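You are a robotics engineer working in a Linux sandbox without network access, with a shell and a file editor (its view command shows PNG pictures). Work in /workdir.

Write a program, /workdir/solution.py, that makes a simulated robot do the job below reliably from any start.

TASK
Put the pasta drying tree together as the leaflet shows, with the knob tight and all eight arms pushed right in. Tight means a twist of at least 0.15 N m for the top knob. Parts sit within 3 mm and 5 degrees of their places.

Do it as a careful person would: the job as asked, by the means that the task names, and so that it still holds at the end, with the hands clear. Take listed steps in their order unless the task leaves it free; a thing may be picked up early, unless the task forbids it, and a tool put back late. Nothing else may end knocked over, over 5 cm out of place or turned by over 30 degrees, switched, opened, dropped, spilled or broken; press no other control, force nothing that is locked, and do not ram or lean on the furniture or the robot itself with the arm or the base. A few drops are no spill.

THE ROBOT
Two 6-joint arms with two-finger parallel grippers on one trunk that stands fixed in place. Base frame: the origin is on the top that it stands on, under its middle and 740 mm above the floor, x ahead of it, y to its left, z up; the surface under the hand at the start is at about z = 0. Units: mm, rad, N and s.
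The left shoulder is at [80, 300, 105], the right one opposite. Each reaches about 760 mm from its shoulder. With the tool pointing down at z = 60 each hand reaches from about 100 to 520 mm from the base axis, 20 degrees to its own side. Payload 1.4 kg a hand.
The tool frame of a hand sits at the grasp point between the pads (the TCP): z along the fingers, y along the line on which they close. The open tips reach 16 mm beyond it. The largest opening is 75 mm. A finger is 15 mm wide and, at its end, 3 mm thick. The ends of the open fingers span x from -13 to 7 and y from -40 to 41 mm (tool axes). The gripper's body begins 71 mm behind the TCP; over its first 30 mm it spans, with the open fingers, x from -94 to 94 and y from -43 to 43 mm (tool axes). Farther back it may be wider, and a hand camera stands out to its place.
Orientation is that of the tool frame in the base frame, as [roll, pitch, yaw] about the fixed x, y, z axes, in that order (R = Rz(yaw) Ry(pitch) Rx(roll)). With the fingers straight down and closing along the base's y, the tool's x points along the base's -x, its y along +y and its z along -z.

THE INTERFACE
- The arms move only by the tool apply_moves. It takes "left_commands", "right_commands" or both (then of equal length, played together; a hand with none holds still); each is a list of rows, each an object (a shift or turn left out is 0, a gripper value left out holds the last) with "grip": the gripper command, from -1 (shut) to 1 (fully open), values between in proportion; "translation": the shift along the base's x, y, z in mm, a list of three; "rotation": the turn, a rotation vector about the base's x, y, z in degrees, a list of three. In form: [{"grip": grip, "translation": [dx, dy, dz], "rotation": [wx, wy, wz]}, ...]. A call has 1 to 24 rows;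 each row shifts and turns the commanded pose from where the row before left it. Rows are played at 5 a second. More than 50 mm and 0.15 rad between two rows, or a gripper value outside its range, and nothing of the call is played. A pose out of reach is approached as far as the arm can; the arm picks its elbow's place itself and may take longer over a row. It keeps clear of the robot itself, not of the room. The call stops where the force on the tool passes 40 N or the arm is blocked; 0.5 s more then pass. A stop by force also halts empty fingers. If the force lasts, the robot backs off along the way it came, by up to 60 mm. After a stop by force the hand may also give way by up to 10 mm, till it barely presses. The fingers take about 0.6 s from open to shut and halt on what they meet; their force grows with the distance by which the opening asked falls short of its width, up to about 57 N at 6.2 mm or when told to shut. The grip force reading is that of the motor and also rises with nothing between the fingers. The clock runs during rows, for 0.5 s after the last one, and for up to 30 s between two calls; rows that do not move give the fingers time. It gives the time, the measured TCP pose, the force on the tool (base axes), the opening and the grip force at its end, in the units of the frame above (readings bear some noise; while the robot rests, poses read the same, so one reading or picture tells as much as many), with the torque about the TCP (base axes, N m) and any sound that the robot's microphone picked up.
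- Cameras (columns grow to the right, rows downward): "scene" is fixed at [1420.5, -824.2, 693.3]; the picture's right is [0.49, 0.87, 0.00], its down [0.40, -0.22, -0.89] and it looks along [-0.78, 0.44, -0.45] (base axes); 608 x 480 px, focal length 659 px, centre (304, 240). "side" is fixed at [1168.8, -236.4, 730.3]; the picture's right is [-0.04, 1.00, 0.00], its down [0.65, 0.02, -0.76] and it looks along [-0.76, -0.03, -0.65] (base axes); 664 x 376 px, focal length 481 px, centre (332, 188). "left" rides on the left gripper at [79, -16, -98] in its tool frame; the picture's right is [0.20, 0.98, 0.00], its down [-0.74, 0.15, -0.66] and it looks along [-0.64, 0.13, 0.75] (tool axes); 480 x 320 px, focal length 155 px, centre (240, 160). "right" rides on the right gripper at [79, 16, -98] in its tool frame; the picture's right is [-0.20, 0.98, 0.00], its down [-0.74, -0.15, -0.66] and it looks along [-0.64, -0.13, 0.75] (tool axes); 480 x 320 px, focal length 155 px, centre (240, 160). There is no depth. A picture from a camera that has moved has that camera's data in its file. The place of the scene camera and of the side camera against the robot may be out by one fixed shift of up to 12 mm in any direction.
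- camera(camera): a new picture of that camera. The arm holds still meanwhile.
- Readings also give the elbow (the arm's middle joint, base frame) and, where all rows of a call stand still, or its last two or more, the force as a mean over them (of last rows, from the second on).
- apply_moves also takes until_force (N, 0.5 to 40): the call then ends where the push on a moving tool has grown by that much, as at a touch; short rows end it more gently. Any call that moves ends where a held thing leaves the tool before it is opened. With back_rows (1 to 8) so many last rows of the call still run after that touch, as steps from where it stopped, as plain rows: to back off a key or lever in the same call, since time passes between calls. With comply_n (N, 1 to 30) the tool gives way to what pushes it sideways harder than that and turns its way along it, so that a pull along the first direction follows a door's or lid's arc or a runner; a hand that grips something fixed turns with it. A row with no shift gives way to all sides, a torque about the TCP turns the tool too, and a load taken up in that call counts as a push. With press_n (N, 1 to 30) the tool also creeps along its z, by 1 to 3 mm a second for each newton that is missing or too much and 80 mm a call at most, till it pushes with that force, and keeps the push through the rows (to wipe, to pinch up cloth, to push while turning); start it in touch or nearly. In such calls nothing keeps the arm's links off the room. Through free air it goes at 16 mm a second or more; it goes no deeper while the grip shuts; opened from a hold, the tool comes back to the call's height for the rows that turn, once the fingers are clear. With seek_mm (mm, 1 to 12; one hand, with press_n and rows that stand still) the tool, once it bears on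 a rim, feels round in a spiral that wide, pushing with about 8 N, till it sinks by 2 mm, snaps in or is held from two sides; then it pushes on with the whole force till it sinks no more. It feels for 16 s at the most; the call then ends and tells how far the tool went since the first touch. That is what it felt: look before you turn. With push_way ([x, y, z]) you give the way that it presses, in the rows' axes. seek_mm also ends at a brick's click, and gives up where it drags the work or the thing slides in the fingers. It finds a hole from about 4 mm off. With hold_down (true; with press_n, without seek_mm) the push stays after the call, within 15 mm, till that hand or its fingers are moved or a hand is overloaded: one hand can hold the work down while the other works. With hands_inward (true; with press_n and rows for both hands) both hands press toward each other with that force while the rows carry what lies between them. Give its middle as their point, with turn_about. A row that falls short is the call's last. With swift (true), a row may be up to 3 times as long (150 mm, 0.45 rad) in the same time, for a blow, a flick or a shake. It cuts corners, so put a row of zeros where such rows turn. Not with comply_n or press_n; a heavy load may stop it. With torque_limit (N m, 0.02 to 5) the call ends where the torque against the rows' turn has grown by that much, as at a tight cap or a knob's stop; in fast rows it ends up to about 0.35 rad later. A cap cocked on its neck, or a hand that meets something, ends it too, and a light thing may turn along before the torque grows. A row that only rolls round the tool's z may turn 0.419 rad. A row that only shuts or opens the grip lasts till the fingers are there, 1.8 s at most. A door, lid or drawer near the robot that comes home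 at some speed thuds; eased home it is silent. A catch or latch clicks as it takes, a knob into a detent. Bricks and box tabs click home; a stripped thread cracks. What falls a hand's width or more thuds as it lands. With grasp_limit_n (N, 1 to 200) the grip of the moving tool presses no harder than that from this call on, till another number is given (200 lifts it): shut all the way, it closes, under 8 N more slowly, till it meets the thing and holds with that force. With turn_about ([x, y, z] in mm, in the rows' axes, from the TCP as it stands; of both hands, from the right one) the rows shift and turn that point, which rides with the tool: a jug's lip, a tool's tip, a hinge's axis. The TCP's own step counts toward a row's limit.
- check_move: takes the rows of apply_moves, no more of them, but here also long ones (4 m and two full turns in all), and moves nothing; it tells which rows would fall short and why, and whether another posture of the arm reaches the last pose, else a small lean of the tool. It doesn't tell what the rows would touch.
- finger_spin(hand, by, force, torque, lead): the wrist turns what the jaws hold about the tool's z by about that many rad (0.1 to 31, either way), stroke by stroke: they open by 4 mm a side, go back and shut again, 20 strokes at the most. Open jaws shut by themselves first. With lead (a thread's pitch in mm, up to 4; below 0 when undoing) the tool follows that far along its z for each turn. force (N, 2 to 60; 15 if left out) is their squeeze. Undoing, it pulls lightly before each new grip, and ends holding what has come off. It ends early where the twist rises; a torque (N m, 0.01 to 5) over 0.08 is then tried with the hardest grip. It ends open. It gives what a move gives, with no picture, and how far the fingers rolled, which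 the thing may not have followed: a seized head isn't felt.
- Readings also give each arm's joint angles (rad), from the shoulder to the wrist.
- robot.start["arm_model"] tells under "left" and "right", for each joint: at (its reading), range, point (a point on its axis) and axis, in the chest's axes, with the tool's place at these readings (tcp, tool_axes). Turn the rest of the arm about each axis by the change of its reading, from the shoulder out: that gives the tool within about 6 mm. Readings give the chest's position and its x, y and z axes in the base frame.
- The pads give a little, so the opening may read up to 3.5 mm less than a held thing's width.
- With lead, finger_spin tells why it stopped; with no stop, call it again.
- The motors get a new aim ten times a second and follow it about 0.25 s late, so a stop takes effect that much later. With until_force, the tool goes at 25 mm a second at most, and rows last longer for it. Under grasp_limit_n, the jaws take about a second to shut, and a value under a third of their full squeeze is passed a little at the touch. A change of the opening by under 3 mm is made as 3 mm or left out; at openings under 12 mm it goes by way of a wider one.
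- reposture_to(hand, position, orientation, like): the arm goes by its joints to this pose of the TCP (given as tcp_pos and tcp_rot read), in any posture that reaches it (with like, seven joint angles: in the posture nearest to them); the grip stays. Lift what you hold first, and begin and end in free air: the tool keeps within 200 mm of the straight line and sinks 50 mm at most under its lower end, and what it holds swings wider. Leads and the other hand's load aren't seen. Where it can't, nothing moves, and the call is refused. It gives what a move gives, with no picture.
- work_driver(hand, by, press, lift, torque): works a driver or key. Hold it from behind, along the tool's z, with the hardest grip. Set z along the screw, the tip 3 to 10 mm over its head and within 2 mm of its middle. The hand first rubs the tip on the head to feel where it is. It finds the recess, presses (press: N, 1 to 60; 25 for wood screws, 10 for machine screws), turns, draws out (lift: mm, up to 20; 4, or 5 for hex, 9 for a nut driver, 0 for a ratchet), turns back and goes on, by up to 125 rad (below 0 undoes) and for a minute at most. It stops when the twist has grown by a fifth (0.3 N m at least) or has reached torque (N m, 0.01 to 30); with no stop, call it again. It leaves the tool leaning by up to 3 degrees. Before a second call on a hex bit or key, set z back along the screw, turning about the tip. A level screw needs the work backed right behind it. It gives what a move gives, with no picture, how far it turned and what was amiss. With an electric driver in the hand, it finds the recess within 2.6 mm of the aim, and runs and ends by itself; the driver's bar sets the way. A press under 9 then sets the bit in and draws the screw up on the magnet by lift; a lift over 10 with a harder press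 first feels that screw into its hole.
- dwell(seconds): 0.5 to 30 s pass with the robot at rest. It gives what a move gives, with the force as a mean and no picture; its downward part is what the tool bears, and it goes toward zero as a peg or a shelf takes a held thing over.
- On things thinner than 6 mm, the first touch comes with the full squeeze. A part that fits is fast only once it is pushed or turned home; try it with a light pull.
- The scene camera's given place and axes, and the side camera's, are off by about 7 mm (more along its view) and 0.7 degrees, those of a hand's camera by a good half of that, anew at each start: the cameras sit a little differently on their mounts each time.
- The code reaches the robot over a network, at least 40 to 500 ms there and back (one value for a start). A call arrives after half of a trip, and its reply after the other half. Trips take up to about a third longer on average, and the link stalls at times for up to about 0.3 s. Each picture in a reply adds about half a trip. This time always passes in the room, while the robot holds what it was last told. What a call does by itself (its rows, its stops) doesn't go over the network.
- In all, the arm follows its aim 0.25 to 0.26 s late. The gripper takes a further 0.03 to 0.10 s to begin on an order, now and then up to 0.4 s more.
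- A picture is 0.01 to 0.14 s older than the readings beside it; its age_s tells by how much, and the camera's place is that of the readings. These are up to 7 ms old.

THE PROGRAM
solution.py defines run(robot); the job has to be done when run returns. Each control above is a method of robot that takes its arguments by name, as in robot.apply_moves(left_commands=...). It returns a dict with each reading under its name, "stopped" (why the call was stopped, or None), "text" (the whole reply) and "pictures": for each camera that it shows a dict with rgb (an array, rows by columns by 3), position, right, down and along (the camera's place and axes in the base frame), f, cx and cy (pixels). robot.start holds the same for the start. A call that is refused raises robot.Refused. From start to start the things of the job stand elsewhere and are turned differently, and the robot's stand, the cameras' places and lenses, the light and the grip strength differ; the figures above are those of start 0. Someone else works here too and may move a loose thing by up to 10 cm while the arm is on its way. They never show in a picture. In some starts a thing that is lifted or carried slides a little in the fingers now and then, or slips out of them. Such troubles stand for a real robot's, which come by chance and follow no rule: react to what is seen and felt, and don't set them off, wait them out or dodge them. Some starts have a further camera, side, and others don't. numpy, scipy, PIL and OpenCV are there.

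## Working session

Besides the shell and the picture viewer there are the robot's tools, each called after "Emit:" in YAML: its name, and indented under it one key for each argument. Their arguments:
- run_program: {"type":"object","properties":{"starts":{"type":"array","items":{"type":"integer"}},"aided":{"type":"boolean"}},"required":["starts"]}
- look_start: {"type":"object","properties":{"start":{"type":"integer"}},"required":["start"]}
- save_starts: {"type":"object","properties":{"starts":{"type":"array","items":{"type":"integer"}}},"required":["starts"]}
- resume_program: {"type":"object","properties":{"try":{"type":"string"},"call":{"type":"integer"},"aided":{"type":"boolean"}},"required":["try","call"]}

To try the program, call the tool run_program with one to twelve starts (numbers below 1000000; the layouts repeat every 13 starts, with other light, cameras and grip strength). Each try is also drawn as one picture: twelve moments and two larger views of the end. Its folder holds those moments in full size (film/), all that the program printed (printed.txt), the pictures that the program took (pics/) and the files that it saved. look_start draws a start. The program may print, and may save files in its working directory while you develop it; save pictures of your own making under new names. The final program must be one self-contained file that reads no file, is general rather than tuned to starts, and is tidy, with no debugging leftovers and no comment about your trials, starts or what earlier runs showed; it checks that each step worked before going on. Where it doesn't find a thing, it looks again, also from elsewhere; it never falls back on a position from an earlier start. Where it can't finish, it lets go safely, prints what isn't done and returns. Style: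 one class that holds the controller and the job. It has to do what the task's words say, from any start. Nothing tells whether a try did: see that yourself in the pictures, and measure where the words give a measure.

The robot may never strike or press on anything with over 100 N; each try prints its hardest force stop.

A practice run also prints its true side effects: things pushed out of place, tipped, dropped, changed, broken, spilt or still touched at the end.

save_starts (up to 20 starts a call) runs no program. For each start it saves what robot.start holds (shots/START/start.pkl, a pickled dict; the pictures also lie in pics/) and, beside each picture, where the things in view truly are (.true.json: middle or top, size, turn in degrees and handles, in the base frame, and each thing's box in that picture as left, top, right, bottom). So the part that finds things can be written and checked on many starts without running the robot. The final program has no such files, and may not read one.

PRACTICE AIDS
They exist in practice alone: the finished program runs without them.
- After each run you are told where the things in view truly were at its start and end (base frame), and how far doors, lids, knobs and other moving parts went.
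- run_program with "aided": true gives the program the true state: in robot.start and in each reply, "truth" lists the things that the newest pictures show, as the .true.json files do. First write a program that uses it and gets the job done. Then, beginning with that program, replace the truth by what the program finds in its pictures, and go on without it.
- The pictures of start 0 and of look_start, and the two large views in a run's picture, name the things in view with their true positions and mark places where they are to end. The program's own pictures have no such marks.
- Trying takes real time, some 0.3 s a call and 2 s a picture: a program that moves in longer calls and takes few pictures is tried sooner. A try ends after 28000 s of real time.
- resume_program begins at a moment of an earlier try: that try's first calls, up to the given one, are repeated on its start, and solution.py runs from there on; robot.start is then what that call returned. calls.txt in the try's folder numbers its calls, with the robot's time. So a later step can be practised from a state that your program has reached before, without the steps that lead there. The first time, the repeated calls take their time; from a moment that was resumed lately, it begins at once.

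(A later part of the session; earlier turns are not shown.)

```bash
cd /workdir && ./st 045_start76 'push in arm 1 3' | cut -c1-200 | tail -16; ./st 045_start76 'push in arm 1 4' | cut -c1-200 | head -6; for s in 76 80; do echo == $s; ./lg 045_start$s | grep -E "nudged rack|found rack|STEP" | grep -B1 "rack" | cut -c1-170 | head -24; done; ./st 045_start80 'push in arm 3 6' | cut -c1-200 | grep -v given | tail -22;  ./lg 045_start80 | grep CHECK
```

```text
[1088 #374] pushed [ -2.43 -1.74 -19.37] 
[1094 #376] centred 0.4
[1097 #378] pushed [0.7 0.72 7.08] 
[1097 #378] given -0.1
[1101 #380] pushed [1.83 1.29 7.73] 
[1101 #380] given 3.6
[1108 #382] event right nudged pale hub (0.34, 178) (0.82, 94) [ -9.89 -23.2 -0.67 3.93 -1.94 0.47]
[1108 #382] event right nudged upper foot (0.09, 241) (0.84, 276) [ 2.62 -9.26 -0.11 0. 0. -0.21]
[1108 #382] event right nudged dowel (0.59, 345) (0.83, 403) [-0.65 1.93 3.24 3.07 -2.62 -0.19]
[1108 #382] pushed [-19.56 -1.96 -1.33] 
[1108 #382] given 31.3
[1112 #384] event right nudged dark hub (0.38, 469) (0.76, 538) [18.35 14.91 -1.18 -3.04 3.95 0.88]
[1112 #384] event right nudged knob (0.27, 277) (0.83, 311) [ 0.08 -0.35 0.02 -0.17 0.04 -0.02]
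[1112 #384] event right nudged pale hub (0.51, 270) (0.93, 210) [-0.52 -0.36 0.06 -0.2 -0.24 -0.29]
[1112 #384] pushed [-9.32 -3.51 3.51] 
[1113 #384] FAILURE an arm doesn't go right in
[1113 #384] STEP push in arm 1 4
 | 1116 apply_moves stopped in row 19 (left hand): the held thing left the tool; the commanded pose is now the measured one ['heard: thud, thud, thud
[1123 #390] event side nudged rack (0.55, 316) (0.75, 318) [ 7.57 0.19 -0. 0. 0. 0.38]
[1125 #392] SEARCH lower foot [ 400. -100. 0.] False
[1131 #395] SEARCH lower foot [ 400. -300. 0.] False
[1137 #401] SEARCH lower foot [ 200. -100. 0.] False
== 76
[286 #94 t=630] STEP fit the dark hub 1
[288 #96 t=630] event side nudged rack (0.59, 428) (0.76, 427) [ 8.46 -9.85 0. 0. 0.01 0.25]
--
[558 #153 t=1344] STEP push in arm 1 1
[569 #157 t=1380] event left nudged rack (0.39, 924) (0.75, 930) [-9.4 -3.96 0.08 0. 0.03 0.07]
--
[1113 #384 t=2419] STEP push in arm 1 4
[1123 #390 t=2432] event side nudged rack (0.55, 316) (0.75, 318) [ 7.57 0.19 -0. 0. 0. 0.38]
--
[1477 #620 t=3129] STEP push in arm 1 8
[1540 #661 t=3250] event right nudged rack (0.54, 271) (0.93, 235) [-1.45 12.49 -0. 0. -0. -0.08]
== 80
[611 #149 t=1343] STEP push in arm 1 1
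[624 #153 t=1387] event left nudged rack (0.54, 296) (0.78, 270) [ 8.84 3.88 -0. 0. 0. 0.89]
--
[752 #195 t=1696] STEP push in arm 3 1
[760 #198 t=1717] event right nudged rack (0.48, 1251) (0.75, 1103) [-0.67 9.4 -0.01 0. -0.01 0.01]
[1020 #282 t=2124] STEP push in arm 3 2
[1038 #289 t=2163] event left nudged rack (0.43, 317) (0.77, 286) [-4.41 -2.13 0.01 -0. 0. -0.95]
--
[1461 #454 t=2902] STEP push in arm 3 4
[1520 #477 t=3004] event left nudged rack (0.6, 256) (0.78, 232) [ 9.64 5.94 -0. 0. 0. 0.3 ]
--
[1842 #630 t=3698] STEP push in arm 3 6
[1847 #631 t=3713] event scene found rack 0.75 True [ 654.73 -403.35 12.04]
[2028 #693] event left nudged dark hub (0.19, 194) (0.94, 157) [15.99 23.36 -1.34 -4.28 3.19 -0.76]
[2028 #693] event left nudged dowel (0.23, 261) (0.93, 242) [-1.54 -0.88 -2.98 0.54 -0.99 0.04]
[2028 #693] pushed [ 0.47 -2.32 9.62] 
[2033 #695] event left nudged post (0.22, 149) (0.8, 183) [ 1.04 -0.27 -0.09 2.31 2.37 -0.03]
[2033 #695] event left nudged dark hub (0.13, 117) (1.0, 177) [ 6.12 -1.17 -0. -0.01 1.97 -0.31]
[2033 #695] event left nudged dowel (0.11, 260) (0.94, 247) [-2.16 0.06 -3.91 0.43 -1.4 -0.12]
[2033 #695] centred 5.3
[2036 #697] centred 5.3
[2039 #699] centred 0.9
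[2043 #701] pushed [-0.07 1.26 -3.7 ] 
[2049 #703] pushed [0.4 0.55 7.47] 
[2055 #705] pushed [-0.03 0.45 11.68] 
[2061 #707] pushed [ 0.37 0.45 11.72] 
[2067 #709] pushed [-0.06 -0.19 11.87] 
[2073 #711] pushed [ 0.01 -0. 11.96] 
[2078 #712] event right nudged upper foot (0.59, 177) (0.94, 167) [-0.42 -2.6 -0. -0. 0. 0.08]
[2079 #713] pushed [ 0.08 0.06 10.99] 
[2085 #715] pushed [ 0.09 0.19 11.97] 
[2091 #717] pushed [ 0.03 0.45 14.87] 
[2097 #719] pushed [ 0.04 0.61 15.22] 
[2100 #720] event right nudged post (0.58, 280) (1.0, 114) [-1.08 1.54 0.01 0.18 -0.08 0.48]
[2101 #721] PLANTED ('pale hub', 1) 16.1 
[2386 #830 t=4672] CHECK ('pale hub', 0) 3 0 14.3 
[2386 #830 t=4672] CHECK ('pale hub', 1) 4 0 15.6 
[2386 #830 t=4672] CHECK ('pale hub', 2) 3 0 14.7 
[2386 #830 t=4672] CHECK ('pale hub', 3) 4 0 15.8 
[2386 #830 t=4672] CHECK ('dark hub', 0) 3 0 15.2 
[2386 #830 t=4672] CHECK ('dark hub', 1) 4 0 15.8 
[2386 #830 t=4672] CHECK ('dark hub', 2) 2 0 15.3 
[2386 #830 t=4672] CHECK ('dark hub', 3) 4 0 16.1 
```

```bash
cd /workdir; cat tmp/rep.py; sed -n 10,86p src/dev.py | cut -c1-260; ls runs/045_start76 | head -40
```

```text
"""exact offline replay of a dev run from a checkpoint: d=replayer(run,ck,upto[,source]); d.assemble() raises Stop at call upto"""
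exec(open('/workdir/tools_dev.py').read())
import glob
class Stop(BaseException): pass
class Tape:
    Refused=KeyError
    def __init__(s,run,n,upto):
        s.run=run; L=pickle.load(open(f'/workdir/runs/{run}/log.pkl','rb')); s.start=L['start']; s.log={k:(name,r) for k,name,r in L['log']}; s.shots={x['n']:x for x in L['shots']}; s.n=n; s.upto=upto; s.args={}
        s.files=sorted((f for f in glob.glob(f'/workdir/runs/{run}/pics/*.png') if '/000_' not in f),key=lambda f:int(f.split('/')[-1].split('_')[0])); s.order={x['n']:i for i,x in enumerate(L['shots'])}
        s.lines={int(l.split()[1]):l for l in open(f'/workdir/runs/{run}/log.txt') if l.startswith('  | ')}
    def __getattr__(s,name):
        if name.startswith('__'): raise AttributeError(name)
        def f(**kw):
            s.n+=1; s.args[s.n]=kw
            if s.n>s.upto or s.log[s.n][0]!=name: raise Stop((s.n,name,s.log.get(s.n,[0])[0]))
            r=dict(s.log[s.n][1],text=s.lines.get(s.n,''))
            if name=='camera': r['pictures']={kw['camera']:dict(s.shots[s.n],rgb=cv2.imread(s.files[s.order[s.n]])[...,::-1].copy())}
            return r
        return f
def replayer(run,ck,upto,source=None):
    exec(compile(open(source or f'/workdir/runs/{run}/solution.py').read().replace("open('log.txt', 'w')","sys.stdout"),source or f'/workdir/runs/{run}/solution.py','exec'),globals())
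    tape=Tape(run,ck,upto); d=Dev(tape); d.checkpoint=lambda n:None; d.tape=tape
    if ck: d.restore(f'/workdir/runs/{run}/ck_{ck}.pkl'); d.reply=tape.log[max(k for k in tape.log if k<=ck and tape.log[k][0] in ('apply_moves','dwell'))][1]
    return d
class Spy:
    """logs all calls"""
    def __init__(self, robot):
        self.robot = robot; self.start = robot.start; self.log = []; self.shots = []; self.plays = []; self.n = 0; self.truth = robot.start.get('truth'); self.owner = None; self.Refused = robot.Refused; self.t = 0; self.wall = 0
    def __getattr__(self, name):
        if name.startswith('__'): raise AttributeError(name)
        def f(**kw):
            t0 = time.time(); r = getattr(self.robot, name)(**kw); self.n += 1; self.wall += time.time() - t0
            if r.get('truth'): self.truth = r['truth']
            self.t = r.get('time', self.t)
            self.log.append((self.n, name, {k: v for k, v in r.items() if k not in ('pictures', 'text')}))
            extra = [l for l in r['text'].split('\n') if l and not l.startswith(('left_', 'right_', 'time', 'chest', 'taken', 'every row')) and 'joints allow' not in l]
            if r.get('stopped') or (extra and name != 'camera'): print('  |', self.n, name, r.get('stopped'), extra)
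            if name == 'camera':
                w = self.owner.world; p = r['pictures'][kw['camera']]
                self.shots.append(dict(p, rgb=cv2.imencode('.jpg', np.asarray(p['rgb'])[..., ::-1], [1, 93])[1], cam=kw['camera'], n=self.n, joints=dict(w.joints), opening=dict(w.opening), truth=r.get('truth')))
            return r
        return f

class DevPickler(pickle.Pickler):
    def persistent_id(self, o):
        if isinstance(o, type) and globals().get(o.__name__) is o and o.__name__ in ('Shape', 'Body', 'World', 'Room', 'Picture', 'Spy', 'Dev'): return o.__name__
    def reducer_override(self, o):
        if type(o).__name__ in ('Shape', 'Body', 'World', 'Room', 'Picture'): return object.__new__, (type(o),), o.__dict__
        return NotImplemented
class DevUnpickler(pickle.Unpickler):
    def persistent_load(self, n): return globals()[n]

class Dev(Assembler):
    def __init__(self, robot):
        spy = Spy(robot); super().__init__(spy); spy.owner = self; self.t0 = time.time(); self.c0 = time.process_time()
    def say(self, *a):
        print('[%d #%d t=%.0f]' % (self.robot.n, len(self.robot.shots), self.robot.t), *a)
        if a[0] == 'STEP' and self.explored: self.checkpoint(self.robot.n)
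    def noted(self, c, s):
        W = self.world; shot = self.robot.shots[-1]
        shot['camera'] = W.place(W.cameras[c]); shot['parts'] = [(p.name, W.place(p), p in s, W.fits.get(p)) for p in W.parts]
        for e in W.events: self.say('   event', c, *e)
        return s
    def look(self, *cameras):
        return set().union(*[self.noted(c, Assembler.look(self, c)) for c in cameras])
    def chart(self, c, p):
        return self.noted(c, super().chart(c, p))
    def checkpoint(self, tag):
        state = {k: v for k, v in self.__dict__.items() if k not in ('robot', 'reply', 't0', 'c0')}
        R = self.room; keep = R.views, R.space; R.dev = None; R.views, R.space = [(*v[:4], cv2.imencode('.png', v[4])[1]) for v in R.views], None
        G = {p.shape: p.shape.grasps for p in self.world.bodies if p.shape}
        for s in G: s.grasps = None
        with open(f'ck_{tag}.pkl', 'wb') as f: DevPickler(f).dump((state, self.robot.n))
        R.views, R.space = keep
        for s in G: s.grasps = G[s]
    def restore(self, path):
        fresh = self.world; state, n = DevUnpickler(open(path, 'rb')).load(); self.__dict__.update(state); self.robot.n = n
        for a, b in zip(self.world.bodies, fresh.bodies): a.shape = b.shape; a.__dict__.setdefault('strayed', not a.found and a.play.any())
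        self.room.__dict__.setdefault('top', None); self.room.__dict__.setdefault('slack', 0); [a.__dict__.setdefault('haunts', False) for a in self.world.bodies]; self.room.set_heights(self.room.heights); self.room.views = [(*v[:4], cv2.imdecode(v[4], 0)) for
    def save(self):
        self.say('END wall %.0f robot %.0f cpu %.0f' % (time.time() - self.t0, self.robot.wall, time.process_time() - self.c0))
        pickle.dump({'log': self.robot.log, 'shots': self.robot.shots, 'start': self.robot.start}, open('log.pkl', 'wb'))
    def true(self, name):
        return [(t['centre'], t['yaw'], t.get('tilt')) for t in self.robot.truth or () if NAMES.get(t['name']) == name]
    def truth_in(self, hub, socket):
        h = [t for t in self.robot.truth or () if NAMES.get(t['name']) == hub.name]
        if not h: return ''
        c = np.array(h[0]['centre']); e = (self.world.place(hub) @ socket @ shift(z=70))[:3, 3]
        t = min((t for t in self.robot.truth if t['name'] == 'drying arm'), key=lambda t: norm(np.array(t['centre']) - e), default=None)
        return t and 'TRUE %.1f tilt %s' % (114 - norm(np.array(t['centre']) - c), t['tilt'])

RESUME = None
def run(robot):
    d = Dev(robot)
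    try:
        if RESUME: d.restore(RESUME)
        d.assemble()
    except Exception:
        print(traceback.format_exc())
    finally:
        d.save()
calls.txt
ck_1113.pkl
ck_1200.pkl
ck_1296.pkl
ck_1385.pkl
ck_1477.pkl
ck_173.pkl
ck_235.pkl
ck_286.pkl
ck_32.pkl
ck_327.pkl
ck_343.pkl
ck_394.pkl
ck_47.pkl
ck_558.pkl
ck_74.pkl
ck_749.pkl
ck_970.pkl
film
film.png
log.pkl
log.txt
pics
printed.txt
solution.py
```

```bash
cd /workdir && K=1.3 C=2 ./py tmp/sh.py 045_start80 196 197 198 199 | cut -c1-100; for r in runs/04[1-5]_start*; do ./lg $(basename $r) | grep "nudged rack" | sed "s/^/$(basename $r) /" | cut -c1-130; done | awk '{print}' | sed 's/event //; s/nudged rack//; s/ t=[0-9]*//' | head -70
```

```text
196 right call 756
197 right call 757
198 right call 760
199 right call 765
041_start40 [943 #273] right  (0.6, 582) (0.87, 589) [ 0.97 -0.74 -0.05 0.02 0.04 -0.06]
041_start41 [21 #9] right  (0.39, 570) (0.76, 467) [-14.5 -1.88 -0.15 -0.02 0.04 -0.79]
041_start46 [704 #193] left  (0.49, 149) (0.79, 149) [ 1.66 -0.55 -0. -0. 0. -1.37]
041_start48 [835 #281] right  (0.38, 360) (0.93, 380) [-5.5 -5.41 0.01 0. 0.01 -4.77]
042_start42 [369 #133] right  (0.59, 356) (0.82, 361) [10.87 -2.81 0. 0. 0. 0.09]
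042_start42 [663 #159] right  (0.33, 1075) (0.84, 1137) [-8.54 -0.79 0. -0. -0. -0.08]
042_start42 [1036 #294] right  (0.48, 295) (0.8, 287) [-0.43 0.01 -0. 0. -0. -1.1 ]
042_start44 [316 #111] right  (0.59, 736) (0.81, 700) [ 0.78 5.72 0. -0.01 -0. -2.44]
042_start49 [21 #9] right  (0.34, 328) (0.76, 268) [12.29 2.29 -0.12 0.02 -0.04 -0.8 ]
042_start53 [668 #177] left  (0.45, 216) (0.81, 210) [ 7.36 0.54 -0. -0. 0. 0.28]
042_start53 [719 #198] side  (0.58, 282) (0.94, 280) [-5.04 1.22 -0. -0. -0. -0.22]
042_start53 [951 #293] left  (0.54, 232) (0.78, 231) [ 3.34 -2.82 -0. -0. -0. 1.13]
042_start53 [1020 #316] right  (0.46, 534) (0.78, 584) [-2.91 7.72 -0.03 -0.01 -0.02 -1.5 ]
043_start52 [739 #211] left  (0.48, 276) (0.76, 267) [-1.27 -0.87 -0. -0. 0. -0.24]
043_start54 [19 #8] right  (0.49, 561) (0.77, 559) [-11.01 0.87 -0.11 0.02 0.01 -0.11]
043_start54 [26 #11] left  (0.57, 276) (0.83, 268) [ 5.95 -0.01 -0.01 -0. 0.01 -0.2 ]
043_start54 [314 #108] right  (0.44, 266) (0.78, 304) [-9.56 0.36 0.01 -0. 0. 0.07]
043_start55 [232 #79] right  (0.59, 468) (0.8, 473) [11.67 -2.38 -0. 0. 0. 0.19]
043_start55 [597 #136] right  (0.22, 1076) (0.88, 1042) [-6.16 1.06 -0.03 0.02 0.02 -0.02]
043_start55 [706 #178] left  (0.57, 138) (0.77, 135) [-4.27 0.03 0. -0. 0. -1.52]
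043_start57 [245 #84] right  (0.6, 691) (0.78, 697) [-9.1 0.17 -0. -0. 0. 0.98]
043_start57 [298 #100] right  (0.58, 830) (0.85, 755) [16.97 4.04 0.01 -0.02 -0.01 -3.09]
043_start57 [573 #166] side  (0.36, 625) (0.77, 622) [-5.62 -1.97 0. -0. -0. 2.23]
043_start62 [32 #14] left  (0.48, 827) (0.79, 809) [ 8.07 0.78 -0.03 0.01 -0.03 0.22]
043_start63 [21 #9] right  (0.37, 481) (0.77, 414) [-8.88 -3.83 -0.03 0. 0.02 -0.22]
044_start67 [58 #23] right  (0.58, 383) (0.98, 502) [ 8.03 8.04 0.16 0.02 0.02 -0.43]
044_start69 [307 #112] right  (0.59, 295) (0.77, 319) [-9.34 2.57 0.01 -0.02 0.01 -6.46]
044_start69 [543 #157] left  (0.23, 1136) (0.82, 1099) [10.61 -8.9 0.02 0.01 -0. 6.95]
044_start72 [556 #153] left  (0.57, 279) (0.79, 261) [-9.7 -0.71 -0. -0. 0. 2.13]
044_start72 [577 #159] scene  (0.59, 625) (0.82, 621) [ 8.69 1.17 -0. 0. -0. -1.47]
045_start75 [632 #182] left  (0.59, 237) (0.76, 231) [ 9.61 -1.56 -0.01 0. -0. 0.11]
045_start75 [785 #239] right  (0.42, 531) (0.81, 464) [-11.28 5.63 -0.01 -0. -0. -0.21]
045_start76 [288 #96] side  (0.59, 428) (0.76, 427) [ 8.46 -9.85 0. 0. 0.01 0.25]
045_start76 [569 #157] left  (0.39, 924) (0.75, 930) [-9.4 -3.96 0.08 0. 0.03 0.07]
045_start76 [1123 #390] side  (0.55, 316) (0.75, 318) [ 7.57 0.19 -0. 0. 0. 0.38]
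045_start76 [1540 #661] right  (0.54, 271) (0.93, 235) [-1.45 12.49 -0. 0. -0. -0.08]
045_start80 [624 #153] left  (0.54, 296) (0.78, 270) [ 8.84 3.88 -0. 0. 0. 0.89]
045_start80 [760 #198] right  (0.48, 1251) (0.75, 1103) [-0.67 9.4 -0.01 0. -0.01 0.01]
045_start80 [1038 #289] left  (0.43, 317) (0.77, 286) [-4.41 -2.13 0.01 -0. 0. -0.95]
045_start80 [1520 #477] left  (0.6, 256) (0.78, 232) [ 9.64 5.94 -0. 0. 0. 0.3 ]
```

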